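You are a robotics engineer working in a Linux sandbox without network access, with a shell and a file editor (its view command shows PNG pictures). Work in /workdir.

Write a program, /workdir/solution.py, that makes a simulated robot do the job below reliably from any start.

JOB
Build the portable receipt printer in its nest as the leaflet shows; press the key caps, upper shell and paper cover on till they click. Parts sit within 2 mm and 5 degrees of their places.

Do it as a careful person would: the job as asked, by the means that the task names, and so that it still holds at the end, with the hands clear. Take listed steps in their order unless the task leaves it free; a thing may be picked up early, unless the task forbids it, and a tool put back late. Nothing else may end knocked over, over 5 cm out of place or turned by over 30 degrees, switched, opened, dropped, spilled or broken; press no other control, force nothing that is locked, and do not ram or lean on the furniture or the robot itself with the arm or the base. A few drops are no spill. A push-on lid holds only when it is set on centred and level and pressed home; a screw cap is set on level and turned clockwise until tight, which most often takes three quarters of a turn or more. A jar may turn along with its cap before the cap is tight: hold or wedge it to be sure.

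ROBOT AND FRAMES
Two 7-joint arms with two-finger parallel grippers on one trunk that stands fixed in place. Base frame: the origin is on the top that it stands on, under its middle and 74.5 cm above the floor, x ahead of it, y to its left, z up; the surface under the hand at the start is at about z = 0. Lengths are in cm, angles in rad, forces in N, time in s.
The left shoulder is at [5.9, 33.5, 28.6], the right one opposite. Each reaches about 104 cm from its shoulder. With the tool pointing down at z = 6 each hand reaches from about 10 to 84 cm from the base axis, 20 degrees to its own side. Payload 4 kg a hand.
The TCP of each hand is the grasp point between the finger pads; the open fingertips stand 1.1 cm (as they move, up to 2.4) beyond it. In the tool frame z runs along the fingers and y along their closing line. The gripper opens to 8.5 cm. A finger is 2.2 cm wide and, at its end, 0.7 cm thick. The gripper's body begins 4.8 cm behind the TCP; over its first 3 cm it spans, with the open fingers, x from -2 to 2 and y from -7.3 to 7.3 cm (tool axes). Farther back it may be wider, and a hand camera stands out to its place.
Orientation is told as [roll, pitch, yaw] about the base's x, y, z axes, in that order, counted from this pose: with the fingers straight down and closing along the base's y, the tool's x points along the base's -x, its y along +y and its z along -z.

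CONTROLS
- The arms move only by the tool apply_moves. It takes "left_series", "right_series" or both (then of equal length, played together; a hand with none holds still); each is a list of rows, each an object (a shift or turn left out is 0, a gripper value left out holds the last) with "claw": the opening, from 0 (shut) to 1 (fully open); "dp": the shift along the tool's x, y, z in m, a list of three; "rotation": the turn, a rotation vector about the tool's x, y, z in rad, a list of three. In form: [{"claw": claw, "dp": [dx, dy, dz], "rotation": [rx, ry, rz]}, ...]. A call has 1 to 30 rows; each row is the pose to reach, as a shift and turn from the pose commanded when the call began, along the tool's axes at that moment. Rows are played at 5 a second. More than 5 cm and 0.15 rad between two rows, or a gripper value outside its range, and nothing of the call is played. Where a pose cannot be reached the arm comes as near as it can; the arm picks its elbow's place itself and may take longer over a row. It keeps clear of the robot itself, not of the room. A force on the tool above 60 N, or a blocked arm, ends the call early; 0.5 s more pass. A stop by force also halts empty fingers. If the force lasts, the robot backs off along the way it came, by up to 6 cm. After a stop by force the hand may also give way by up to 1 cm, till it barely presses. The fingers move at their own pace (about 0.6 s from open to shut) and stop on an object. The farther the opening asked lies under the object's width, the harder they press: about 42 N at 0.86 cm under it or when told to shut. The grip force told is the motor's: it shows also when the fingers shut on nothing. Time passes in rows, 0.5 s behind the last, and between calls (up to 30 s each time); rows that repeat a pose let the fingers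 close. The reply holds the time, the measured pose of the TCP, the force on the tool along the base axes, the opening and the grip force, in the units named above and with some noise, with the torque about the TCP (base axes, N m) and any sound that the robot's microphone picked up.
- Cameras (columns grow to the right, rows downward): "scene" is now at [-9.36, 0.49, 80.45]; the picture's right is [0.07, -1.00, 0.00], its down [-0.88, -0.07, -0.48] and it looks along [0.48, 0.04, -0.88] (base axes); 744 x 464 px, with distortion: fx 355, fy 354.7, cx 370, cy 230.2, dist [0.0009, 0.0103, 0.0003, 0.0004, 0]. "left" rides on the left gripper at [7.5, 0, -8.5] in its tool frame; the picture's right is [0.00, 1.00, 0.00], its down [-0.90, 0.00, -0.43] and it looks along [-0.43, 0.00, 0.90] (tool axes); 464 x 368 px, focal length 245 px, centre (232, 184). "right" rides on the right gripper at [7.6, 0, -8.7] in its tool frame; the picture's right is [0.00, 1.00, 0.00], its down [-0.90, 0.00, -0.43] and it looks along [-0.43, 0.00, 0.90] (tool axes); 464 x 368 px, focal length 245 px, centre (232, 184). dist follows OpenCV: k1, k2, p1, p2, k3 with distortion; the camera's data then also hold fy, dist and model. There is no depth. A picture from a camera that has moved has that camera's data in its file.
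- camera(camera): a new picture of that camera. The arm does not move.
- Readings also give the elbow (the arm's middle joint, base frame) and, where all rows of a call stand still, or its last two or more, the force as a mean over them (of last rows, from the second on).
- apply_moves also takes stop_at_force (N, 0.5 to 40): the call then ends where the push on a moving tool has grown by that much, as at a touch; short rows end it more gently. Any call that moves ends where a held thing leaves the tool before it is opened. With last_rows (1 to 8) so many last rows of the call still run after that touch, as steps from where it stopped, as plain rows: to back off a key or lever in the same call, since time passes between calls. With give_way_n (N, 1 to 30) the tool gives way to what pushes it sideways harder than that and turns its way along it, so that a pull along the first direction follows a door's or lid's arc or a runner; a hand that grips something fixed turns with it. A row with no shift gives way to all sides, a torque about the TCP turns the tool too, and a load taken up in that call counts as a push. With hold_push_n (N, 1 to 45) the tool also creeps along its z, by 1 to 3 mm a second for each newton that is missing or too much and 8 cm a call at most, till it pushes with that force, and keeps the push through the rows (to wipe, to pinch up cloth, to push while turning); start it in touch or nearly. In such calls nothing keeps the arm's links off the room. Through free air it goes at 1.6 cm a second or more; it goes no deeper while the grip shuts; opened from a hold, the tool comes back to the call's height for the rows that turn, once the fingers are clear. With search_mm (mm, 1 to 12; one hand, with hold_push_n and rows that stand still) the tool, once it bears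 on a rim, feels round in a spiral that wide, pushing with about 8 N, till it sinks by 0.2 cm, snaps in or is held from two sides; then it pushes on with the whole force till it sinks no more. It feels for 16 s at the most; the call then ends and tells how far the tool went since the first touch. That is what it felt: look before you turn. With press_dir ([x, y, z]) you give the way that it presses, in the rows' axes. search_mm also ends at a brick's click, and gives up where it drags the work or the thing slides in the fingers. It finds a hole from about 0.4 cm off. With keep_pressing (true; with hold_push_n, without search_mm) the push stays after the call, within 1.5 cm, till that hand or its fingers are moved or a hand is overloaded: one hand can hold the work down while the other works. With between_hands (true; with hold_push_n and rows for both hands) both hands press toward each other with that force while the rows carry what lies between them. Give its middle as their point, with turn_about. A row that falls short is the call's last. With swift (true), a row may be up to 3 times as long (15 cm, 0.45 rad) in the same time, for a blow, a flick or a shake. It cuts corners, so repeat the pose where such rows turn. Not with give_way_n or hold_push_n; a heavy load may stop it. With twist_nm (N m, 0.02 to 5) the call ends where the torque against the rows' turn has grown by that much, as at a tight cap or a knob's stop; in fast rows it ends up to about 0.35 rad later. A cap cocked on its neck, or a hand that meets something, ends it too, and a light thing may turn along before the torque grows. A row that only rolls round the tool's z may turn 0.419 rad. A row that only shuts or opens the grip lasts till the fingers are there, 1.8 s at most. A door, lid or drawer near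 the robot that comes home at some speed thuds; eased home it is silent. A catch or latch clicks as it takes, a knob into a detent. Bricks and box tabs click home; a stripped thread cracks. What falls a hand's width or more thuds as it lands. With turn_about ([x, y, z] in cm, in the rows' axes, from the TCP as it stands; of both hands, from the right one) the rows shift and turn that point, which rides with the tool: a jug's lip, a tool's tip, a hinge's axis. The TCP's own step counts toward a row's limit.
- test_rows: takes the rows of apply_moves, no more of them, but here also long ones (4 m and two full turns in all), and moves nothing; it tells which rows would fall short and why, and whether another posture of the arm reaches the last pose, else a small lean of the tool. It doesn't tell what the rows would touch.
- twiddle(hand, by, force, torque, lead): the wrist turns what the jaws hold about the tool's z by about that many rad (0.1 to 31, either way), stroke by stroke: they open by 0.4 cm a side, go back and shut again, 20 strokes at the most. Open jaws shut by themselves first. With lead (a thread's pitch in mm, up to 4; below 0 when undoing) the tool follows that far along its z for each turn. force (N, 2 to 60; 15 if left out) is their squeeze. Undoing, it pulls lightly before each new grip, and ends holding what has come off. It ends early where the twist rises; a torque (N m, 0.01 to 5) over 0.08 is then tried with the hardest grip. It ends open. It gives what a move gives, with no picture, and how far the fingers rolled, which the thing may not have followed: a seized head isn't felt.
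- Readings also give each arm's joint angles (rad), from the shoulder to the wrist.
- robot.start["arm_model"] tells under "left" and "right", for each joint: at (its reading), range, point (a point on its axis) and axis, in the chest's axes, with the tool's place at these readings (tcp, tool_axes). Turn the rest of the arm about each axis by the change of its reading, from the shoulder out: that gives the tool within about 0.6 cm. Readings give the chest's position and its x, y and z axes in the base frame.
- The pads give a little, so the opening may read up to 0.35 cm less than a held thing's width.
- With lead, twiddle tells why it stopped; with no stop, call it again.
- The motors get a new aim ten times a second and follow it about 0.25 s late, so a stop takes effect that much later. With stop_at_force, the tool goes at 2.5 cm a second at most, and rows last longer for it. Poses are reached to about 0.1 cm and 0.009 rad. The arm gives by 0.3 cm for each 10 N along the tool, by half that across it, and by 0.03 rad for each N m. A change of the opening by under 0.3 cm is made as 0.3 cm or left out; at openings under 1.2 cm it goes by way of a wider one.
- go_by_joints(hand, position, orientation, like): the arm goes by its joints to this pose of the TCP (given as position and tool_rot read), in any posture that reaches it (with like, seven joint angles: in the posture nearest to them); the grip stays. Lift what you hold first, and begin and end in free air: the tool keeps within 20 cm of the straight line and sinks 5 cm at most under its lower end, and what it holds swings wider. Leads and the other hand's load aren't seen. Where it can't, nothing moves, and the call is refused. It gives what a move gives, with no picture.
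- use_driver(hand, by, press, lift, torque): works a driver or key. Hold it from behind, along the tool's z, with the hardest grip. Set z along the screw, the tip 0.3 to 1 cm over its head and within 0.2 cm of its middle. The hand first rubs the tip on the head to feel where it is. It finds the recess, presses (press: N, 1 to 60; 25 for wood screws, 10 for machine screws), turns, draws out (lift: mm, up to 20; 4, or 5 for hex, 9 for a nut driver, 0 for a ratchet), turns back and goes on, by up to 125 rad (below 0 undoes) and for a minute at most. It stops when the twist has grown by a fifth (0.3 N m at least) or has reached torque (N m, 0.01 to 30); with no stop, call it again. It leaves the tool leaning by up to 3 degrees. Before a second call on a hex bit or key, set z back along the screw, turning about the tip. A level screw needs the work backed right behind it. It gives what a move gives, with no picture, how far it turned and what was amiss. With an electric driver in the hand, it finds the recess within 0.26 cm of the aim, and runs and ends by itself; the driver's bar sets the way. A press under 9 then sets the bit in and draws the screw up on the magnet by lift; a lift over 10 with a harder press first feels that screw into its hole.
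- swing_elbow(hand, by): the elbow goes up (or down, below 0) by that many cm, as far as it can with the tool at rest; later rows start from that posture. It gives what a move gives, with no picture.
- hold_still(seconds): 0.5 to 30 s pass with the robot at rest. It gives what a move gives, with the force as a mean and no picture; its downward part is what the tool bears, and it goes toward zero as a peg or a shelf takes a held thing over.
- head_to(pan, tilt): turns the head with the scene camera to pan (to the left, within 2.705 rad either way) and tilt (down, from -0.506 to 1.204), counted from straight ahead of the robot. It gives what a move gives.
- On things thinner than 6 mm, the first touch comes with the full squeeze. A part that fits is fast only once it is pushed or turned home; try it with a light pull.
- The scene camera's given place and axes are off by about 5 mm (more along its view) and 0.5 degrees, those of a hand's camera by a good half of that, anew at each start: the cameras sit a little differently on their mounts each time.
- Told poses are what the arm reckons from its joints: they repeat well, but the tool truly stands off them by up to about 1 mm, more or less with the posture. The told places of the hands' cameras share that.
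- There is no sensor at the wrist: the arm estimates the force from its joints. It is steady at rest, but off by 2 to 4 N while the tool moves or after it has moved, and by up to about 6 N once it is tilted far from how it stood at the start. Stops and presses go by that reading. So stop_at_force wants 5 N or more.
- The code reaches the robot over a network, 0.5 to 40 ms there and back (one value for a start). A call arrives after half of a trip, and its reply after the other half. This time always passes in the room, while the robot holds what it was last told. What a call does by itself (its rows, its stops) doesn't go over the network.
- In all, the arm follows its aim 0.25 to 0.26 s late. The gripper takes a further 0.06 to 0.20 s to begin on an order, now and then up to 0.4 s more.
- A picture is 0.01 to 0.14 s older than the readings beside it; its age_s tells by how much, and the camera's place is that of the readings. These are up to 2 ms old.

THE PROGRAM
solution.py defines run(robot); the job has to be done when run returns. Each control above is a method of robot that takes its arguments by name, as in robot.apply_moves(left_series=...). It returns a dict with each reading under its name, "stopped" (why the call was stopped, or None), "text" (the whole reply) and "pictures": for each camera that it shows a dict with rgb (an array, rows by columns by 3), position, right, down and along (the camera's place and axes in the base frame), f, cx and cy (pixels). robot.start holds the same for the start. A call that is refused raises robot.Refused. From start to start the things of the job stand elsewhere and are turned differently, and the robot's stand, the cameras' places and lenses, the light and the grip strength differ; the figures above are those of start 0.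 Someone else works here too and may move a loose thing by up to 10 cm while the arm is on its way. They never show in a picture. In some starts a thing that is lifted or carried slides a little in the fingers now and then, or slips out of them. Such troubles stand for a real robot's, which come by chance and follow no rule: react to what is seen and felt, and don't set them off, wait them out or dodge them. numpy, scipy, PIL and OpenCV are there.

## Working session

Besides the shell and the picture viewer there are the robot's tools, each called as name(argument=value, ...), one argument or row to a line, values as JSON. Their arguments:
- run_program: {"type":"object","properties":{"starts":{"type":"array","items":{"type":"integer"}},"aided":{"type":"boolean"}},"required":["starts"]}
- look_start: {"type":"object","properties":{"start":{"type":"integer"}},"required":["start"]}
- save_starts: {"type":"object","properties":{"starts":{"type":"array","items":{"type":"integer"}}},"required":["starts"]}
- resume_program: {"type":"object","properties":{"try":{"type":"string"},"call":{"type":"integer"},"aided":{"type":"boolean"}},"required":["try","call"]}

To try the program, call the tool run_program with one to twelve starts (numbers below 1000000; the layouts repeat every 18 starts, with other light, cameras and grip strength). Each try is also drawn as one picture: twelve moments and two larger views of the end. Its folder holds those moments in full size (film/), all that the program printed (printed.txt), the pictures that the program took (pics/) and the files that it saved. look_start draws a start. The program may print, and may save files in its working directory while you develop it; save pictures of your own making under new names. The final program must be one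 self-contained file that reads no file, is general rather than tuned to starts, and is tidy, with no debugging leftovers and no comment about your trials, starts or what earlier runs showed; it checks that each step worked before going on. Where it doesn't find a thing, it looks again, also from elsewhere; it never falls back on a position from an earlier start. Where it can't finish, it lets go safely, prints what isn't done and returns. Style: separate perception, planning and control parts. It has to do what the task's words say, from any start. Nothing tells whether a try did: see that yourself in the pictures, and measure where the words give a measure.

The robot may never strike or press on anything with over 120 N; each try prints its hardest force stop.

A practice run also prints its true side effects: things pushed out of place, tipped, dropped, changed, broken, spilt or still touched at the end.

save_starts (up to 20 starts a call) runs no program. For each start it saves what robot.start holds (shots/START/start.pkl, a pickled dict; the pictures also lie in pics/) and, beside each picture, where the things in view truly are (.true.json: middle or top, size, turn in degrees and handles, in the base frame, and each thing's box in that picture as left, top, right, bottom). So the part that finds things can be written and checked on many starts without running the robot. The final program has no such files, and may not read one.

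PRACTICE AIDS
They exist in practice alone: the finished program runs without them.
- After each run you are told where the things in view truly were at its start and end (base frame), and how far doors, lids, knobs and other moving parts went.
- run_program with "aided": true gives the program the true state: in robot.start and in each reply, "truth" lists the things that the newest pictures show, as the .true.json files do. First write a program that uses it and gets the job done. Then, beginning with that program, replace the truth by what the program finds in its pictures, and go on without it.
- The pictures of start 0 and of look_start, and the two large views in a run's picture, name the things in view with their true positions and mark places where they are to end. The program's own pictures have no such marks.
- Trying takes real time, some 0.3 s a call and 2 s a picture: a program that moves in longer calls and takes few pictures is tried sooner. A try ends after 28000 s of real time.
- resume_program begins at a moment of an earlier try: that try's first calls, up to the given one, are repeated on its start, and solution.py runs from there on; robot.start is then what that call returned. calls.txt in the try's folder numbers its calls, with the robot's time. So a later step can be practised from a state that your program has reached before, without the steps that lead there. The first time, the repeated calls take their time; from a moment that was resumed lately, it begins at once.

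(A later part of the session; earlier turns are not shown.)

```bash
cd /workdir; ls; ls runs | tail -30; wc -l src/*; cat dev/mk.sh; cat dev/cfg.py
```

```text
__pycache__
dev
pics
runs
shots
solution.py
src
start0
024_start188
024_start189
024_start190
024_start191
024_start192
024_start193
024_start194
025_start0
025_start1
025_start10
025_start11
025_start12
025_start167
025_start188
025_start2
025_start3
025_start4
025_start6
025_start9
026_start0
026_start10
026_start11
026_start12
026_start13
026_start2
026_start3
026_start4
026_start59
026_start6
026_start9
    86 src/a_head.py
   198 src/b_model.py
   611 src/c_see.py
   486 src/d_plan.py
   187 src/e_control.py
   593 src/f_job.py
  2161 total
#!/bin/bash
cd /workdir
if [ "$1" = final ]; then cat src/[a-f]_*.py > solution.py; else cat src/[a-f]_*.py dev/tail.py > solution.py; fi
python3 -m py_compile solution.py && wc -l solution.py
CAP=1700; PATCH='/workdir/dev/p_drop.py'; SKIP=[(13.2,24),(21.8,1)]; P0=0.4
```

```bash
cd /workdir; cat src/a_head.py src/b_model.py
```

```text
"""Builds the portable receipt printer in its nest, in the order of the leaflet.

Lengths are in cm, angles in rad, forces in N. A pose is a 4 x 4 matrix in the base frame.
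The file has five parts: models of the things, perception, planning, control, and the job.
"""
from collections import namedtuple
from itertools import chain, islice, product
from operator import itemgetter

import cv2
import numpy as np
from scipy.spatial.distance import cdist
from scipy.spatial.transform import Rotation

PI = np.pi
SIDES = ("left", "right")
FINGERS_DOWN = np.diag([-1.0, 1.0, -1.0, 1.0])
CORNERS = np.array(list(product((-1, 1), repeat=3)), float)
first = itemgetter(0)


class Trouble(Exception):
    """A step did not work."""


class Missing(Trouble):
    """A part was not found, though it was looked for everywhere."""


def pose_at(x=0.0, y=0.0, z=0.0, yaw=0.0, pitch=0.0, roll=0.0):
    pose = np.eye(4)
    pose[:3, :3] = Rotation.from_euler("xyz", [roll, pitch, yaw]).as_matrix()
    pose[:3, 3] = x, y, z
    return pose


def shifted(pose, shift):
    out = pose.copy()
    out[:3, 3] += shift
    return out


def raised(pose, height):
    return shifted(pose, [0.0, 0.0, height])


def twisted(pose, twist):
    """The pose after a shift and a turn (a rotation vector) along its own axes."""
    step = np.eye(4)
    step[:3, :3] = Rotation.from_rotvec(twist[3:]).as_matrix()
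    step[:3, 3] = twist[:3]
    return pose @ step


def inverse(pose):
    return np.linalg.inv(pose)


def twist_between(a, b):
    step = inverse(a) @ b
    return np.r_[step[:3, 3], Rotation.from_matrix(step[:3, :3]).as_rotvec()]


def placed(pose, points):
    return np.asarray(points, float) @ pose[:3, :3].T + pose[:3, 3]


def heading(pose):
    return np.arctan2(pose[1, 0], pose[0, 0])


def levelled(pose, height):
    return pose_at(*pose[:2, 3], height, heading(pose))


def is_toppled(pose):
    return bool(pose[2, 2] < 0.75)


def wrapped(angle):
    return (angle + PI) % (2 * PI) - PI


def unit(v):
    return v / np.maximum(np.linalg.norm(v, axis=-1, keepdims=True), 1e-9)


# ======================================================================== models of the things

# Colours are given as multiples of the bench top's colour in the same picture.
BENCH = (1.0, 1.0, 1.0)
BROWN = (1.07, 0.72, 0.48)
YELLOW = (1.58, 1.3, 0.46)
STEEL = (1.35, 1.3, 1.3)
WHITE = (1.58, 1.5, 1.45)
PAPER = (1.45, 1.38, 1.3)
GREY = (0.56, 0.55, 0.58)
BLACK = (0.34, 0.34, 0.36)
CHARCOAL = (0.44, 0.43, 0.46)
SHADE = (0.46, 0.39, 0.36)
ORANGE = (1.56, 0.8, 0.42)
BLUE = (0.52, 0.86, 1.27)
PCB = (0.46, 0.78, 0.52)
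GREEN = (0.56, 1.14, 0.66)
RED = (1.42, 0.55, 0.52)
GLASS = (0.3, 0.38, 0.42)
SMOKE = (0.62, 0.63, 0.66)

# A solid is a box, or a cylinder along one of its axes. Its edges are traced in pictures if `traced`.
Solid = namedtuple("Solid", "centre half colour axis fillet traced")
# A grip: its place on the part, the fingertips' height, the closing line's direction and the width held. Seating the
# part with it has a `risk`, infinite where the fingers have no room; the part is let go `release` above its seat.
Grip = namedtuple("Grip", "x y tip direction width risk release")
NO_ROOM = np.inf
# Where a part goes: on which host, at which pose there, and how far above that it first meets its guides. It is
# pushed on in the grip till it `clicks`, or afterwards at the point `press`.
Seat = namedtuple("Seat", "host pose lead clicks press", defaults=(False, None))


def box(x, y, hx, hy, z0, z1, colour, fillet=0.0, traced=True, axis=-1):
    return Solid((x, y, (z0 + z1) / 2), (hx, hy, (z1 - z0) / 2), colour, axis, fillet, traced)


def post(x, y, r, z0, z1, colour, traced=True):
    return box(x, y, r, r, z0, z1, colour, traced=traced, axis=2)


def mirrored(solids, axes=(0,)):
    for axis in axes:
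        flip = np.where(np.arange(3) == axis, -1, 1)
        solids = solids + [s._replace(centre=tuple(flip * s.centre)) for s in solids]
    return solids


def tray(x, y, hx, hy, wall, z0, z1, colour, traced=True):
    return ([box(x + s * (hx - wall / 2), y, wall / 2, hy, z0, z1, colour, traced=traced) for s in (-1, 1)]
            + [box(x, y + s * (hy - wall / 2), hx, wall / 2, z0, z1, colour, traced=traced) for s in (-1, 1)])


class Shape:
    """A thing made of solids, in a frame whose origin lies under its middle."""

    def __init__(self, solids, fold=1, grips=(), seat=None, rests=(0.0,), lean=0.0, clear=False, sheens=(0.0,), marked=False):
        self.solids, self.grips, self.seat = solids, grips, seat
        self.fold = fold        # how many turns about z look alike; 0 for a round thing
        self.rests = rests      # the heights at which it may lie
        self.lean = lean        # how far it leans about its x axis as it stands
        self.clear = clear
        self.sheens = sheens    # how much white light its surface may mirror
        self.marked = marked    # its last solid is a dark mark on one face, and all that tells its top from its bottom
        self.centres = np.array([s.centre for s in solids], float)
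        self.halves = np.array([s.half for s in solids], float)
        self.colours = np.array([s.colour for s in solids], float)
        self.round = np.array([[s.axis >= 0 and k != s.axis for k in range(3)] for s in solids])
        low, high = (self.centres - self.halves).min(0), (self.centres + self.halves).max(0)
        self.middle, self.half, self.top = (low + high) / 2, (high - low) / 2, high[2]
        self.corners = self.middle + CORNERS * self.half
        self.radius = float(np.hypot(*self.half[:2]))
        self.turns = [pose_at(yaw=2 * PI * k / (fold or 16)) for k in range(fold or 16)]
        # The sides that it may come to lie on after a fall; only small things topple.
        count = 1 if self.radius > 2.5 else (2, 5, 3)[fold]
        self.lies = [pose_at(roll=roll) for roll in (0, PI / 2, PI, -PI / 2)][:count] + [pose_at(pitch=-PI / 2)][:count // 5]

    def lying(self, x, y, yaw, z=None):
        return pose_at(x, y, self.rests[0] if z is None else z, yaw, roll=self.lean)

    def bottom(self, pose):
        return placed(pose, self.corners)[:, 2].min()


def across(width, tip, direction, risk=0.0, slides=(0.0,), x=0.0, y=0.0, release=0.0):
    """Grips across a part, set off sideways by each of the slides."""
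    return [Grip(x - s * np.sin(direction), y + s * np.cos(direction), tip, direction, width, risk, release) for s in slides]


def key_cap(colour, x):
    return Shape([post(0, 0, 0.64, 0, 1.18, colour), post(0, 0, 0.17, 0, 0.01, SHADE, traced=False)], fold=0, marked=True,
                 grips=across(1.3, 0.45, 0) + across(1.3, 0.3, 0, NO_ROOM, slides=(0.6, -0.6)),
                 seat=Seat("board", pose_at(x, -1.5, 0.57), 0.55, clicks=True))


def parts_bin(colour):
    return Shape([box(0, 0, 8.0, 5.75, 0, 0.4, tuple(0.7 * c for c in colour), traced=False)]
                 + tray(0, 0, 8.5, 6.25, 0.6, 0, 7.5, colour), fold=2)


SHAPES = {
    "leaflet": Shape(
        [box(0, 14.85, 21, 14.85, 0, 0.3, PAPER), box(0, 27.6, 18.5, 0.9, 0.3, 0.31, (0.8, 0.72, 0.7), traced=False)]
        + [box(x, y, 2.2, 2.2, 0.3, 0.31, (1.0, 0.8, 0.7), traced=False)
           for x, y in [*product((-15, -5, 5, 15), (21, 12.8)), (-15, 4), (-2.5, 4.8), (12.5, 4.6)]], lean=1.1),
    "yellow bin": parts_bin((1.35, 1.0, 0.25)),
    "black bin": parts_bin((0.36, 0.34, 0.36)),
    "nest": Shape(
        [box(0, 0, 6.24, 8.83, 0, 0.81, BROWN, fillet=0.12), box(0, -8.19, 1.81, 0.41, 0.81, 0.82, YELLOW)]
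        + mirrored([box(4.98, 6.7, 0.27, 1.6, 0.8, 1.7, BROWN, traced=False), box(3.6, 8.1, 1.0, 0.27, 0.8, 1.7, BROWN, traced=False),
                    box(4.6, 6.7, 0.12, 1.6, 0.8, 1.4, BROWN, traced=False), box(3.6, 7.7, 1.0, 0.12, 0.8, 1.4, BROWN, traced=False),
                    post(5.5, 2.5, 0.38, 0.8, 1.13, STEEL)], (0, 1))),
    "upper shell": Shape(
        [box(0, 0, 4.4, 7.5, 0, 1.95, ORANGE, fillet=0.08), box(0, -1.0, 1.79, 1.08, 1.95, 1.96, SHADE),
         box(0, 4.64, 3.02, 2.11, 1.95, 1.96, SHADE, traced=False), box(0, 1.7, 3.1, 0.21, 1.95, 2.14, BENCH)]
        + mirrored([post(2.2, -3.6, 0.71, 1.95, 1.96, SHADE)]) + tray(0, 4.64, 3.24, 2.33, 0.22, 1.95, 2.58, ORANGE),
        grips=across(6.48, 1.88, 0, y=3.5) + across(4.66, 2.05, PI / 2, 3.0, y=4.64),
        seat=Seat("lower shell", pose_at(z=1.8), 1.7, press=(0, 0.75, 1.95))),
    "lower shell": Shape(
        [box(0, 0, 4.3, 7.4, 0, 0.24, GREY, traced=False)] + tray(0, 0, 4.39, 7.49, 0.25, 0, 1.79, GREY)
        + mirrored([post(3.0, -4.65, 0.3, 0.24, 2.28, GREY), post(3.0, 0.45, 0.3, 0.24, 2.28, GREY),
                    box(2.55, -4.23, 0.95, 0.11, 0.24, 1.04, GREY), box(2.55, -0.17, 0.95, 0.11, 0.24, 1.04, GREY),
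                    box(3.55, -0.75, 0.11, 0.66, 0.24, 1.04, GREY), box(3.55, -3.65, 0.11, 0.66, 0.24, 1.04, GREY),
                    box(2.51, 1.17, 1.11, 0.13, 0.24, 1.9, GREY), box(3.92, 4.3, 0.24, 1.2, 0.24, 1.3, GREY, traced=False),
                    box(0.86, -5.97, 0.11, 1.27, 0.24, 0.73, GREY)])
        + [box(0, -4.79, 0.94, 0.11, 0.24, 0.68, GREY), box(0, -7.25, 0.4, 0.02, 0.42, 1.22, BENCH, axis=1, traced=False)],
        grips=(across(0.24, 1.12, 0, x=4.28, y=-2.1) + across(0.24, 1.12, 0, x=-4.28, y=-2.1)
               + across(0.24, 0.7, PI / 2, y=7.38)),
        seat=Seat("nest", pose_at(z=0.8), 1.0)),
    "board": Shape(
        [box(0, 0, 3.8, 3.0, 0, 0.15, PCB), post(0, -1.6, 0.68, 0.15, 1.06, BLACK), post(2.2, -1.5, 0.72, 0.15, 0.18, RED)]
        + tray(0, 1.1, 1.99, 1.26, 0.19, 0.15, 0.62, PAPER)
        + mirrored([box(2.85, 0.86, 0.46, 0.46, 0.15, 0.23, BLACK), box(2.2, -1.5, 0.4, 0.4, 0.15, 0.49, STEEL),
                    post(2.2, -1.5, 0.16, 0.49, 1.05, BENCH, traced=False)]),
        rests=(1.4, 0.0), sheens=(0.0, 0.33),
        grips=across(7.6, -0.35, 0, slides=(0, 1.2, -1.2)) + across(3.94, 0.33, 0, y=1.1) + across(6.0, -0.35, PI / 2, NO_ROOM),
        seat=Seat("lower shell", pose_at(0, -2.1, 2.25), 0.6)),
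    "battery": Shape(
        [box(0, 0, 3.32, 1.82, 0, 1.88, BLUE, fillet=0.5), box(0, 0, 2.02, 1.02, 1.88, 1.89, WHITE)], fold=2,
        grips=across(3.7, 1.15, PI / 2, slides=(0, 0.4, -0.4)) + across(6.7, 0.8, 0, NO_ROOM),
        seat=Seat("lower shell", pose_at(0, -2.18, 0.24), 0.85)),
    "roll": Shape(
        [box(0, 0, 2.85, 1.5, 0, 3.0, WHITE, axis=0)], fold=2, rests=(0.0, 0.8),
        grips=across(5.7, 2.3, 0, release=1.55) + across(3.0, 1.0, PI / 2, 6.0, slides=(0, 1.2, -1.2), release=2.85),
        seat=Seat("upper shell", pose_at(0, 4.92, -1.2), 3.85)),
    "printer module": Shape(
        [box(0, 0, 3.05, 2.6, 0, 0.9, (0.24, 0.24, 0.27), traced=False), box(0, -2.6, 3.05, 0.1, 0, 2.6, BLACK),
         box(0, 2.05, 3.05, 0.7, 0, 2.9, BLACK, traced=False), box(0, 2.48, 2.77, 0.26, 2.95, 3.12, STEEL),
         box(0, 2.48, 2.0, 0.26, 3.12, 3.13, YELLOW), box(0, 1.97, 2.62, 0.17, 2.9, 2.95, GREY, traced=False)]
        + mirrored([box(3.19, 0.03, 0.11, 2.73, 0, 3.05, CHARCOAL), box(2.99, 1.97, 0.13, 0.7, 2.95, 3.09, STEEL),
                    box(3.4, 0, 0.15, 2.4, 0.8, 2.3, BLACK, traced=False)]),
        grips=across(7.1, 2.35, 0, slides=(0.6, 0)) + across(5.5, 1.75, PI / 2, 6.0),
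        seat=Seat("lower shell", pose_at(0, 4.24, 0.24, PI), 1.75)),
    "cradle": Shape([box(0, 0, 2.5, 2.0, 0, 0.58, BROWN)] + mirrored([box(0, 1.0, 2.0, 0.2, 0.6, 1.1, BROWN, traced=False)], (1,)),
                    fold=2),
    "cover": Shape(
        [box(0, 0, 3.51, 2.61, 0, 1.17, SMOKE, fillet=0.06)], fold=2, clear=True,
        grips=across(7.0, 0.4, 0) + across(5.2, 0.4, PI / 2, slides=(0, 1, -1)),
        seat=Seat("upper shell", pose_at(0, 4.64, 1.95), 0.7, clicks=True)),
    "red cap": key_cap(RED, 2.2),
    "green cap": key_cap(GREEN, -2.2),
    "display": Shape(
        [box(0, 0, 1.7, 1.0, 0, 1.23, STEEL), box(0, 0, 1.52, 0.82, 1.23, 1.24, GLASS)], fold=2, sheens=(0.0, 0.3, 1.7), marked=True,
        grips=across(3.4, 0.6, 0) + across(2.0, 0.3, PI / 2, NO_ROOM, slides=(0, 0.8, -0.8)),
        seat=Seat("board", pose_at(0, 1.1, 0.16), 0.55)),
    "jack": Shape(
        [box(-0.17, 0, 0.94, 0.64, 0, 1.09, CHARCOAL, fillet=0.06), box(-0.7, 0, 0.12, 0.67, 0.3, 1.12, STEEL),
         box(0.18, 0, 0.22, 0.12, 1.09, 1.15, STEEL), box(0.94, 0, 0.17, 0.42, 0.14, 0.98, STEEL, axis=0, traced=False)],
        sheens=(0.0, 0.3, 1.7), grips=across(1.3, 0.55, PI / 2, x=-0.45) + across(2.2, 0.3, 0, NO_ROOM),
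        seat=Seat("lower shell", pose_at(0, -6.02, 0.24, -PI / 2), 0.55)),
    "board rest": Shape([box(0, 0, 3.0, 2.2, 0, 1.4, BROWN, traced=False)], fold=2),
}
# The wall, and the ground at and behind it, in a level frame at the leaflet's lower edge.
WALL = Shape([box(0, 69.5, 300, 50, -75, 200, BENCH)])
BACKGROUND = Shape([box(0, 44, 70, 30, 0, 0.1, BENCH)])
TALL = ("leaflet", "yellow bin", "black bin")
STEPS = ("lower shell", "jack", "battery", "printer module", "board", "red cap", "green cap", "display",
         "upper shell", "roll", "cover")

FULL_OPENING = 8.5


def fingertip(opening):
    """How far the fingertips stand beyond the TCP."""
    return float(np.interp(opening, [0, 2.1, 4.3, 5.5, 6.8, 7.6, 8.5], [2.39, 2.4, 2.21, 2.01, 1.72, 1.46, 1.1]))


def hand_boxes(opening, whole=True):
    """Centres and half sizes of boxes round the fingers and, for the whole hand, its body and cameras; in the tool frame."""
    w, t = opening / 2, fingertip(opening)
    finger = [(-1.1, 1.1, w, w + 0.72, t - 3.8, t), (-1.1, 1.1, w + 0.7, w + 1.28, t - 3.8, t - 0.55),
              (-1.9, 1.9, w - 0.1, w + 3.1, t - 6.0, t - 3.6), (-2.0, 2.0, 0.0, 6.4 + 0.22 * w, -9.2, -4.8)]
    spans = finger + [(a, b, -d, -c, e, f) for a, b, c, d, e, f in finger]
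    if whole:
        spans += [(-5.8, 3.8, -2.2, 2.2, -12.2, -8.2), (3.8, 10.5, -2.3, 2.3, -13.0, -8.0), (3.8, 8.8, -4.6, 4.6, -17.6, -13.2)]
    spans = np.array(spans).reshape(-1, 3, 2)
    return spans.mean(2), (spans[..., 1] - spans[..., 0]) / 2
```

```bash
cd /workdir; cat src/d_plan.py
```

```text
# ======================================================================== planning

UPPER_ARM, FOREARM, WRIST_TO_TCP = 42.1, 31.5, 31.0
CRUISE = 6.6            # the fingers and what they hold travel at least this high
LEANS = (-0.7, 0.8)     # how far the hand can lean at the bench, with its camera down and up
POLAR_SCALE = np.array([40.0, 1.0, 1.0, 12.0, 30.0, 30.0])      # how far the hand moves with each part of a polar pose

# How a part is taken: the tool's pose in the part's frame, the opening to come with, where the tool takes it
# and where it puts it. `goal` is the part's pose there; `final` tells whether that is its seat.
Plan = namedtuple("Plan", "cost side grip hold opening pick goal final")
# A part in the hand, with its pose in the tool frame.
Load = namedtuple("Load", "name pose grip")


def box_gap(boxes, pose, shape, place):
    """The least gap between boxes that stand at `pose` and a thing at `place`."""
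    centres, halves = boxes
    relative = inverse(pose) @ place
    turn = relative[:3, :3] if shape.fold else np.eye(3)
    offsets = placed(relative, shape.centres)[None] - centres[:, None]
    own = np.abs(offsets) - halves[:, None] - (shape.halves @ np.abs(turn).T)[None]
    other = np.abs(offsets @ turn) - shape.halves[None] - (halves @ np.abs(turn))[:, None]
    return np.maximum(own.max(-1), other.max(-1)).min()


def thing_gap(name, pose, other, place):
    return box_gap((SHAPES[name].centres, SHAPES[name].halves), pose, SHAPES[other], place)


def ground_gap(tool, opening):
    """How high the fingertips are above the bench, or the rest of the hand above a margin."""
    centres, halves = hand_boxes(opening)
    return (placed(tool, centres)[:, 2] - halves @ np.abs(tool[2, :3]) - 0.8 * (centres[:, 2] < -5)).min()


def attitude(hold):
    """How a part that is held this way can be set down: as nearly upright as the hand's camera and body allow."""
    lean = np.clip(np.arctan2(hold[2, 0], -hold[2, 2]), *LEANS)
    up = hold[:3, :3] @ [np.sin(lean), 0, -np.cos(lean)]
    return twisted(np.eye(4), np.r_[0, 0, 0, unit(np.cross(up, [0, 0, 1])) * np.arccos(np.clip(up[2], -1, 1))])


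def sphere_gaps(spheres, shape, place):
    """For each set of spheres (rows of x, y, z, radius), the least gap to the box round a thing."""
    outside = np.abs(placed(inverse(place), spheres[..., :3]) - shape.middle) - shape.half
    return (np.linalg.norm(np.maximum(outside, 0), axis=-1) - spheres[..., 3]).min(-1)


def mutual_gaps(spheres, others):
    distances = cdist(spheres[..., :3].reshape(-1, 3), others[:, :3]) - others[:, 3]
    return (distances.min(1).reshape(spheres.shape[:-1]) - spheres[..., 3]).min(-1)


def beads(a, b, radius, count):
    """Spheres along the line from a to b."""
    centres = np.moveaxis(np.linspace(np.asarray(a, float), np.asarray(b, float), count), 0, -2)
    return np.concatenate([centres, np.full(centres.shape[:-1] + (1,), radius)], -1)


TRUNK = np.concatenate([beads((-10, 0, 1), (0, 0, 2.5), 4.8, 3), beads((-9, 0, 8.5), (4.8, 0, 9.5), 3.0, 7),
                        beads((-1.5, 0, 12), (-15, 0, 62), 2.3, 20)])


def hand_spheres(opening, load=None):
    """Spheres round the hand, in the tool frame, and round its load."""
    w = opening / 2
    spheres = [(-1, 0, -11, 4.6), (0, 0, -17, 4.6), (0, 0, -24, 4.4), (7.4, 0, -10.5, 3.8)]
    for s in (-1, 1):
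        spheres += [(0, s * (w + 0.5), 0.8, 1.6), (0, s * (w + 1.3), -2.4, 2.5), (0, s * (3.6 + 0.22 * w), -6.6, 3.1),
                    (6.3, s * 2.2, -15.4, 3.4)]
    if load:
        shape = SHAPES[load.name]
        radius = max(shape.half[2], 0.4 * shape.half[:2].max())
        for corner in CORNERS[::2]:
            spheres.append((*placed(load.pose, shape.middle + corner * np.maximum(shape.half - 0.7 * radius, 0)), radius))
    return np.array(spheres, float)


OPEN_HAND = hand_spheres(FULL_OPENING)


class Limb:
    """An arm's geometry with its elbow up.

    A polar pose holds the wrist's bearing and distance from the arm's foot, the TCP's height, the tool's yaw
    from that bearing (its winding, which can't pass through 0 or a full turn), and its pitch and roll.
    """

    def __init__(self, start, side):
        points = np.array(start["arm_model"][side]["point"]) @ np.array(start["chest axes"]) + start["chest position"]
        self.shoulder = np.r_[points[0, :2], points[1, 2]]
        self.column = np.concatenate([beads(self.shoulder * [1, 1, 0], self.shoulder, 4.8, 9), [[*self.shoulder, 6.0]]])

    def polar(self, tool):
        x, y, _ = tool[:3, 3] - WRIST_TO_TCP * tool[:3, 2] - self.shoulder
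        roll, pitch, yaw = Rotation.from_matrix((tool @ FINGERS_DOWN)[:3, :3]).as_euler("xyz")
        return np.array([np.arctan2(y, x), np.hypot(x, y), tool[2, 3], (yaw - np.arctan2(y, x)) % (2 * PI), pitch, roll])

    def tools(self, polar):
        bearing, distance, height, winding, pitch, roll = np.atleast_2d(polar).T
        tools = np.tile(np.eye(4), (len(bearing), 1, 1))
        tools[:, :3, :3] = Rotation.from_euler("xyz", np.c_[roll, pitch, bearing + winding]).as_matrix() @ FINGERS_DOWN[:3, :3]
        wrist = self.shoulder[:2] + distance[:, None] * np.c_[np.cos(bearing), np.sin(bearing)]
        tools[:, :3, 3] = np.c_[wrist + WRIST_TO_TCP * tools[:, :2, 2], height]
        return tools

    def spans(self, tools):
        return tools[..., :3, 3] - WRIST_TO_TCP * tools[..., :3, 2] - self.shoulder

    def slack(self, tools):
        """How far the wrist is from the nearest and the farthest that it can be from the shoulder."""
        length = np.linalg.norm(self.spans(tools), axis=-1)
        return np.minimum(length - 24.6, 72.3 - length)

    def elbows(self, tools):
        span = self.spans(tools)
        length = np.linalg.norm(span, axis=-1, keepdims=True)
        along = np.minimum((UPPER_ARM ** 2 - FOREARM ** 2 + length ** 2) / (2 * length), UPPER_ARM)
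        upward = unit([0, 0, 1] - unit(span) * unit(span)[..., 2:])
        return self.shoulder + unit(span) * along + upward * np.sqrt(UPPER_ARM ** 2 - along ** 2)

    def lean(self, tools):
        """How far the elbow is ahead of the shoulder. With the upper arm upright, the joints may wind up."""
        return ((self.elbows(tools) - self.shoulder)[..., :2] * unit(self.spans(tools)[..., :2])).sum(-1)

    def spheres(self, tools, hand, elbow=None):
        """Spheres round the hand and the moving links, for each of the tool's poses."""
        span, elbow = self.spans(tools), self.elbows(tools) if elbow is None else elbow
        centres = np.einsum("...ij,kj->...ki", tools[..., :3, :3], hand[:, :3]) + tools[..., None, :3, 3]
        radii = np.broadcast_to(hand[:, 3:], centres.shape[:-1] + (1,))
        return np.concatenate([np.concatenate([centres, radii], -1), beads(self.shoulder + span, elbow, 5.0, 7),
                               beads(elbow, 0.85 * self.shoulder + 0.15 * np.asarray(elbow), 5.6, 7)], -2)

    def rows(self, corners):
        """Tool poses along the polar corners, each within a row's length of the one before."""
        dense = np.concatenate([np.linspace(a, b, 120) for a, b in zip(corners, corners[1:])])
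        tools = self.tools(dense)
        shifts = np.linalg.norm(np.diff(tools[:, :3, 3], axis=0), axis=1)
        turns = Rotation.from_matrix(tools[:-1, :3, :3].transpose(0, 2, 1) @ tools[1:, :3, :3]).magnitude()
        way = np.r_[0, np.cumsum(np.maximum(shifts / 4.6, turns / 0.135) + 1e-9)]
        marks = np.linspace(0, way[-1], int(way[-1]) + 2)[1:]
        return self.tools(np.stack([np.interp(marks, way, column) for column in dense.T], 1))


class Planner:
    """Chooses grips, places and ways that are clear of the things on the bench and of the robot."""

    def __init__(self, start, things):
        self.things = things
        self.limbs = {side: Limb(start, side) for side in SIDES}
        self.bench = BenchMap([limb.shoulder for limb in self.limbs.values()])
        self.dice = np.random.default_rng(0)
        self.failures = []      # poses of the tool at which something did not work

    # ---- clearance

    def room(self, skip=None):
        return self.bench.room([(SHAPES[name], pose) for name, pose in self.things.items() if name != skip])

    def toll(self, load):
        """A function of the tool's poses: the cost of having a load there. It is safest over the bare bench."""
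        shape, room = SHAPES[load.name], self.room()

        def toll(tools):
            below = (tools @ load.pose @ [*shape.middle, 1]) * [1, 1, 0, 0]
            gaps = [room(below), sphere_gaps(below[:, None], SHAPES["nest"], self.things["nest"])]
            return [1, 3] @ np.maximum(1 - np.array(gaps) / (0.8 * shape.radius + 1), 0)
        return toll

    def top_near(self, point, reach, skip=None):
        """The height of the tallest of the low things within reach of a point."""
        return max((placed(pose, SHAPES[name].corners)[:, 2].max() for name, pose in self.things.items()
                    if name not in (skip, *TALL) and sphere_gaps(np.array([[*point[:2], 1, reach]]), SHAPES[name], levelled(pose, 0)) < 0),
                   default=0.0)

    def room_gaps(self, spheres):
        gaps = np.full(spheres.shape[:-2], 50.0)
        for name in set(TALL) & set(self.things):
            gaps = np.minimum(gaps, sphere_gaps(spheres, SHAPES[name], self.things[name]))
        return np.minimum(gaps, self.wall_gaps(spheres))

    def wall_gaps(self, spheres):
        if "leaflet" not in self.things:
            return np.full(spheres.shape[:-2], 50.0)
        leaflet = self.things["leaflet"]
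        return sphere_gaps(spheres, WALL, pose_at(*leaflet[:2, 3], yaw=heading(leaflet)))

    def body_gaps(self, side, spheres, other_arm=None):
        body = [TRUNK, self.limbs[other_side(side)].column] + ([] if other_arm is None else [other_arm])
        return np.minimum(mutual_gaps(spheres, np.concatenate(body)), mutual_gaps(spheres[..., :-14, :], self.limbs[side].column))

    def bench_gap(self, boxes, pose, skip, reach=16.0):
        """The least gap between boxes at `pose` and the things on the bench, but for the one to skip."""
        gaps = [box_gap(boxes, pose, SHAPES[name], place) for name, place in self.things.items() if name != skip
                and np.linalg.norm((placed(place, SHAPES[name].middle) - pose[:3, 3])[:2]) < reach + SHAPES[name].radius]
        return min(gaps, default=10.0)

    def strain(self, side, tool, opening=FULL_OPENING):
        """What it costs an arm to work at this pose and above it; infinite where it can't."""
        limb = self.limbs[side]
        tools = np.array([tool, raised(tool, CRUISE)])
        slack = limb.slack(tools).min()
        bearing, _, _, winding, _, _ = limb.polar(tool)
        if slack < 0 or abs(bearing) > 2.9:
            return np.inf
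        spheres = limb.spheres(tools, hand_spheres(opening))
        body, wall = self.body_gaps(side, spheres).min(), self.wall_gaps(spheres).min()
        if body < 0 or wall < 0.5:
            return np.inf
        failures = sum(np.abs((tool - failure) * [3, 3, 3, 1]).max() < 0.7 for failure in self.failures)
        return (shortfall(slack, 3, 1.5) + shortfall(body, 4, 3) + shortfall(wall, 10, 2) + 4 * failures
                + shortfall(PI - abs(winding - PI), 0.45, 4) + 0.008 * np.linalg.norm(limb.spans(tool)))

    def widest(self, side, tool, opening):
        """The full opening, which leaves the camera the best view, if there is room for it at a pose; else the given one."""
        spheres = self.limbs[side].spheres(tool, OPEN_HAND)
        return FULL_OPENING if min(self.body_gaps(side, spheres), self.room_gaps(spheres)) > 2 else opening

    # ---- grips

    def holds(self, name, tilts, seating):
        """The part's grips, each with its cost and the tool's pose in the part's frame."""
        shape = SHAPES[name]
        for (rank, grip), flip, tilt in product(enumerate(shape.grips), (0, PI)[:1 + (shape.fold == 1)], tilts):
            corner = 1.1 * abs(np.sin(tilt))
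            clear_below = not seating and grip.width > 2 * shape.half[int(grip.direction > 0)] - 0.4
            height = max(grip.tip, corner + 0.1 - shape.rests[0]) if clear_below else grip.tip + corner
            tip = pose_at(grip.x, grip.y, height, grip.direction - PI / 2 + flip, tilt)
            cost = 0.5 * rank + 5 * abs(tilt) + (grip.risk if seating else 0.0)
            if np.isfinite(cost):
                yield cost, grip, tip @ FINGERS_DOWN @ pose_at(z=-fingertip(grip.width))

    def righting_holds(self, name):
        """Holds for a toppled part. The best lean one way, so that the part stands up when the hand leans the other."""
        shape, pose = SHAPES[name], self.things[name]
        middle = placed(pose, shape.middle)
        lines = pose[:3, :3].T if shape.fold else np.array([[0, 0, 1], unit(np.cross(pose[:3, 2], [0, 0, 1])), pose[:3, 2]])
        # A lean, the fingers' depth below the middle, and how far they stand to one side of it.
        styles = [(lean, 0.45, 1.1 * np.sign(lean)) for lean in LEANS] + list(product([0.0], (0.45, 0.0), (0.0, 0.7, -0.7)))
        for (line, half), flip, (lean, depth, aside) in product(zip(lines, shape.half), (0, PI), styles):
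            if abs(line[2]) < 0.6:
                yaw = np.arctan2(line[1], line[0]) - PI / 2 + flip
                corner = pose_at(*middle[:2], max(middle[2] - depth, 0.12), yaw, lean) @ FINGERS_DOWN
                hold = inverse(pose) @ corner @ pose_at(aside, 0, -fingertip(2 * half))
                cost = 5 * np.arccos(attitude(hold)[2, 2]) - 3 * depth + abs(aside)
                yield cost, Grip(0, 0, 0, 0, 2 * half, NO_ROOM, 0), hold

    def stands(self, name, pose, side, grip, hold, spares, least=0.2, widest=FULL_OPENING):
        """Where the tool can hold a part that lies at `pose`: (cost, the part's pose, opening), the cheapest first."""
        found = []
        for turn in SHAPES[name].turns:
            tool = pose @ turn @ hold
            strain = self.strain(side, tool, widest) if ground_gap(tool, grip.width) > 0.04 else np.inf
            if not np.isfinite(strain):
                continue
            shut_gap = self.bench_gap(hand_boxes(grip.width), tool, name) + 0.2
            for spare in spares if shut_gap > least else ():
                opening = min(grip.width + spare, FULL_OPENING)
                gap = min(shut_gap, self.bench_gap(hand_boxes(opening), tool, name))
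                if gap > least:
                    found.append((strain + shortfall(gap, 0.9, 2.5) + 0.6 * (spares[0] - spare), pose @ turn, opening))
        return sorted(found, key=first)

    def seat_of(self, name):
        seat = SHAPES[name].seat
        return self.things[seat.host] @ seat.pose

    def seat_near(self, name):
        """The pose in its seat that a part is at, but for what pictures can't tell apart; None if it is elsewhere."""
        for turn in SHAPES[name].turns:
            shift, angle = offset(SHAPES[name], self.seat_of(name) @ turn, self.things[name])
            if shift < 0.3 and angle < 0.08:
                return self.seat_of(name) @ turn

    def seatings(self, name):
        """For each hold with which a hand can seat the part: the plans that lack only the pick. Upright holds if possible."""
        found = []
        for tilts in ((0.0,), (0.2, -0.2, 0.35, -0.35)):
            for side, (cost, grip, hold) in product(SIDES, self.holds(name, tilts, True)):
                puts = self.stands(name, raised(self.seat_of(name), grip.release), side, grip, hold, (0.5,), -0.1)
                found += [[Plan(cost + put[0], side, grip, hold, None, None, put[1], True) for put in puts[:8]]] if puts else []
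            if any(plans[0].cost < 5 for plans in found):
                break
        return found

    def picks(self, name, pose, side, grip, hold):
        """Where the tool can take a part. Inside the printer the fingers have little room."""
        widest = min(grip.width + 1.8, FULL_OPENING)
        found = self.stands(name, pose, side, grip, hold, (1.8, 1.0), 0.2, widest)
        if not found and np.linalg.norm(pose[:2, 3] - self.things["nest"][:2, 3]) < 9:
            return self.stands(name, pose, side, grip, hold, (0.6,), -0.2, widest)
        return found

    def swing(self, side, tool, other_tool):
        return abs(self.limbs[side].polar(tool)[3] - self.limbs[side].polar(other_tool)[3])

    def direct(self, name, pose, seatings):
        """Plans that take the part from `pose` straight to its seat."""
        plans = []
        for puts in seatings:
            side, grip, hold = puts[0][1:4]
            for (cost, part, opening), put in product(self.picks(name, pose, side, grip, hold)[:12], puts):
                cost += put.cost + 0.15 * self.swing(side, part @ hold, put.goal @ hold)
                plans.append(put._replace(cost=cost, opening=opening, pick=part @ hold))
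        return plans

    def free_spots(self, name):
        """Places on the bare bench with room for the part and the fingers, the nearest to the nest first."""
        nest, radius = self.things["nest"][:3, 3], SHAPES[name].radius
        points = np.c_[pixel_grid((-42, -42), (43, 43), 3).reshape(-1, 2) + nest[:2], np.zeros(29 ** 2)]
        spheres = np.c_[points, np.full(len(points), radius)][:, None]
        gaps = np.min([self.room(name)(points) - radius, self.room_gaps(spheres + [0, 0, 0, 6]),
                       mutual_gaps(spheres, np.concatenate([TRUNK, *(limb.column for limb in self.limbs.values())])) - 5], axis=0)
        nearest = np.min([np.linalg.norm(points - limb.shoulder * [1, 1, 0], axis=1) for limb in self.limbs.values()], axis=0)
        spots, wanted = [], 10 if len(SHAPES[name].lies) > 1 else 5     # standing a toppled part up takes more room
        for k in np.argsort(shortfall(gaps, wanted, 60) + np.linalg.norm(points - nest, axis=1) + 20 * (nearest < 27)):
            if gaps[k] > 1.2 and all(np.linalg.norm(points[k] - spot) > 6 for spot in spots):
                spots.append(points[k])
        return spots[:10]

    def stops(self, name, seatings):
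        """Poses for a part on the bench, each with its cost. Given seatings, it must be able to go on to its seat."""
        shape = SHAPES[name]
        for rank, spot in enumerate(self.free_spots(name)):
            for yaw in np.arange(0, 2 * PI / shape.fold, PI / 4) if shape.fold else [0.0]:
                pose = shape.lying(*spot[:2], yaw, 0.0)
                onward = min((plan.cost for plan in self.direct(name, pose, seatings)), default=np.inf) if seatings else 0.0
                if np.isfinite(onward):
                    yield onward + 0.2 * rank, pose

    def via_bench(self, name, picks, seatings=()):
        """Completes plans that end with the part in the hand: it is set down at a handy place. The cheapest first."""
        plans = []
        for onward, stop in self.stops(name, seatings) if picks else ():
            for plan in picks:
                pose = stop @ attitude(plan.hold)
                pose = raised(pose, max(-SHAPES[name].bottom(pose), 0.1 - ground_gap(pose @ plan.hold, plan.grip.width)))
                for put_cost, goal, _ in self.stands(name, pose, plan.side, plan.grip, plan.hold, (1.0,))[:2]:
                    swing = self.swing(plan.side, plan.pick, goal @ plan.hold)
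                    plans.append(plan._replace(cost=plan.cost + put_cost + onward + 0.15 * swing, goal=goal))
            if len(plans) > 24 * len(picks):
                break
        return sorted(plans, key=first)

    def staged(self, name, seatings):
        """Plans that take the part by any grip, if need be with the tool tilted, and set it down at a handier place."""
        pose = self.things[name]
        holds = chain(self.holds(name, (0.0, 0.25, -0.25, 0.5, -0.5, *LEANS), False),
                      self.righting_holds(name) if is_toppled(pose) else ())
        picks = [Plan(cost + stand[0], side, grip, hold, stand[2], stand[1] @ hold, None, False)
                 for side, (cost, grip, hold) in product(SIDES, holds) for stand in self.picks(name, pose, side, grip, hold)[:4]]
        return self.via_bench(name, sorted(picks, key=first)[:8], seatings)

    def drags(self, name):
        """Ways to drag a part off the printer's side under shut fingers: (cost, side, the tool's pose on top of it, shift)."""
        shape, nest, found = SHAPES[name], self.things["nest"], []
        middle = placed(inverse(nest) @ self.things[name], shape.middle)
        outside = np.abs(middle[:2]) - SHAPES["lower shell"].half[:2]
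        outward = np.sign(middle) * (np.arange(3) == outside.argmax())
        touch = placed(nest, middle + max(1.25 - outside.max(), 0) * outward)
        way, top = nest[:3, :3] @ outward, placed(self.things[name], shape.corners)[:, 2].max()
        for side, flip in product(SIDES, (0, PI)) if -0.5 * shape.radius < outside.max() < 2.5 + shape.radius else ():
            tool = pose_at(*touch[:2], top + fingertip(0), np.arctan2(way[1], way[0]) + flip) @ FINGERS_DOWN
            shift = way * (shape.radius + 3)
            found.append((self.strain(side, tool, 0.0) + self.strain(side, shifted(tool, shift), 0.0), side, tool, shift))
        return sorted((drag for drag in found if np.isfinite(drag[0])), key=first)

    def neighbours(self, name, loose):
        """The loose parts with their gaps to this one or to its seat, the closest first."""
        gaps = [(min(thing_gap(name, pose, other, self.things[other]) for pose in (self.things[name], self.seat_of(name))), other)
                for other in loose if other != name]
        return sorted(gaps)

    # ---- viewpoints

    def viewpoints(self, side, point, height, winding):
        """Tool poses from which the hand's camera sees a point of the bench, with their costs; best near `winding`."""
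        found = []
        for yaw, offset in product(np.arange(12) * PI / 6, (0.0, -6.0, 4.0, -10.0)):
            tool = pose_at(*point[:2], height, yaw) @ FINGERS_DOWN @ pose_at(x=offset)
            limb = self.limbs[side]
            room = self.room_gaps(limb.spheres(tool, OPEN_HAND))
            cost = (self.strain(side, tool) + shortfall(room, 6, 6) + shortfall(limb.lean(tool), 9, 4)
                    + 0.25 * abs(offset) + abs(limb.polar(tool)[3] - winding))
            if np.isfinite(cost) and room > 1.5:
                found.append((cost, tool))
        return sorted(found, key=first)

    def porches(self, side, load, now, over):
        """Tool poses beside the nest from which a load goes the last bit to its seat, which lies under `over`."""
        toll, limb, found = self.toll(load), self.limbs[side], []
        for angle, distance in product(np.arange(8) * PI / 4, (6, 8, 10, 12)):
            tool = shifted(over, pose_at(yaw=heading(over) + angle)[:3, 0] * distance)
            spheres = limb.spheres(np.linspace(tool, over, 4), hand_spheres(load.grip.width, load))
            room, body = self.room_gaps(spheres[0]), self.body_gaps(side, spheres[:3]).min()
            cost = (self.strain(side, raised(tool, -3)) + shortfall(room, 6, 6) + shortfall(body, 3, 6) + 2 * toll(tool[None])[0]
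                    + 0.3 * distance + 0.08 * np.linalg.norm((tool - now)[:2, 3]))
            if np.isfinite(cost) and room > 1.5:
                found.append((cost, tool))
        return [tool for _, tool in sorted(found, key=first)[:9:3]] + [over]

    def sweep(self, point):
        """Points all over the work area; first those that are near the given one or have not been seen bare."""
        points = np.c_[pixel_grid((-45, -45), (46, 46), 15).reshape(-1, 2), np.zeros(49)]
        points = placed(self.things["nest"], points[np.linalg.norm(points, axis=1) < 51])
        points = points[self.room_gaps(np.c_[points, np.ones(len(points))][:, None]) > 2]
        return points[np.argsort(np.linalg.norm(points - point, axis=1) + 5 * self.room()(points))]

    # ---- ways

    def detours(self, limb, ends, floor, load, count=400):
        """Polar poses to go by between two ends, those that make the cheapest way first."""
        between = ends[0] + self.dice.random((count, 1)) * (ends[1] - ends[0])
        anywhere = between.copy()
        anywhere[:, :4] = self.dice.uniform([ends[:, 0].min() - 0.4, 22, floor, 0.6],
                                            [ends[:, 0].max() + 0.4, 62, floor + 25, 2 * PI - 0.6], (count, 4))
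        points = np.choose(self.dice.choice(4, (count, 6), p=[0.2, 0.2, 0.2, 0.4]), [*ends, between, anywhere])
        points[0] = ends.mean(0)
        costs = polar_distance(points, ends[:, None])
        if load:
            legs = np.linspace(ends[:, None], points, 12)
            costs *= 1 + self.toll(load)(limb.tools(legs.reshape(-1, 6))).reshape(12, 2, count).mean(0)
            costs += points[:, 2] - floor
        return points[np.argsort(costs.sum(0))]

    def ways(self, side, start, goal, opening, load, floor, other_arm):
        """Clear ways between two polar poses, as tool poses, with the TCP above `floor` between them; roomy ones first."""
        limb, hand, ends = self.limbs[side], hand_spheres(opening, load), np.array([start, goal])
        ends[:, 2] = np.maximum(ends[:, 2], floor)

        def margins(tools):
            spheres = limb.spheres(tools, hand)
            return np.array([limb.slack(tools), limb.lean(tools), self.body_gaps(side, spheres, other_arm),
                             self.room_gaps(spheres)])

        anchors = limb.tools([start, goal, *ends])
        tightest = margins(anchors)[:, None] - 0.3

        def clear(polar, wanted):
            """Near its ends, a way may be as tight as they are."""
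            tools = limb.tools(polar)
            allowed = (tightest + 0.08 * cdist(tools[:, :2, 3], anchors[:, :2, 3])).min(-1)
            return (margins(tools) >= np.minimum(allowed, np.c_[wanted])).all(0)

        def joins(a, b, wanted):
            return clear(np.linspace(a, b, int(polar_distance(a, b) / 2.5) + 2), wanted).all()

        for wanted in ([0, 7, 3.0, 2.5], [0, 1, 1.5, 1.8]):
            trees, points = [[[end]] for end in ends], self.detours(limb, ends, floor, load)
            for point in points[clear(points, wanted)][:120]:
                routes = []
                for tree in trees:
                    nearest = sorted(tree[1:], key=lambda route: polar_distance(route[-1], point))[:2]
                    for route in islice((route for route in [tree[0], *nearest] if joins(route[-1], point, wanted)), 1):
                        tree.append([*route, point])
                        routes.append(route)
                if len(routes) == 2:
                    yield limb.rows([start, *routes[0], point, *routes[1][::-1], goal])

    def parking(self, side, now, busy):
        """Polar poses for an idle arm that are clear of the room and of the `busy` spheres, the handiest first."""
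        limb, bearings, stances = self.limbs[side], np.linspace(-2.7, 2.7, 19), ((32, 13), (25, 10.5), (40, 24))
        polar = np.array([(bearing, distance, height, np.clip(now[3], 1.0, 2 * PI - 1.0), 0, 0)
                          for bearing, (distance, height) in product(bearings, stances)])
        spheres = limb.spheres(limb.tools(polar), OPEN_HAND)
        gaps = np.minimum(self.room_gaps(spheres) - 2, self.body_gaps(side, spheres))
        sectors = np.cumsum(self.wall_gaps(spheres).reshape(len(bearings), -1).max(1) < -2)     # the wall parts them
        in_sector = np.repeat(sectors == sectors[np.abs(bearings - now[0]).argmin()], len(stances))
        costs = (shortfall(mutual_gaps(spheres, busy), 16, 20) + shortfall(gaps, 8, 8) + 0.7 * np.abs(polar[:, 0] - now[0])
                 + 3 * (polar[:, 0] * np.sign(limb.shoulder[1]) < -0.7))
        return [polar[k] for k in np.argsort(costs) if gaps[k] > 2 and in_sector[k]]


def polar_distance(a, b):
    return np.linalg.norm((a - b) * POLAR_SCALE, axis=-1)


def other_side(side):
    return SIDES[1 - SIDES.index(side)]


def shortfall(value, wanted, weight):
    """A cost that grows from 0 to `weight` as the value falls from what is wanted to 0."""
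    return weight * np.maximum(1 - value / wanted, 0) ** 2
```

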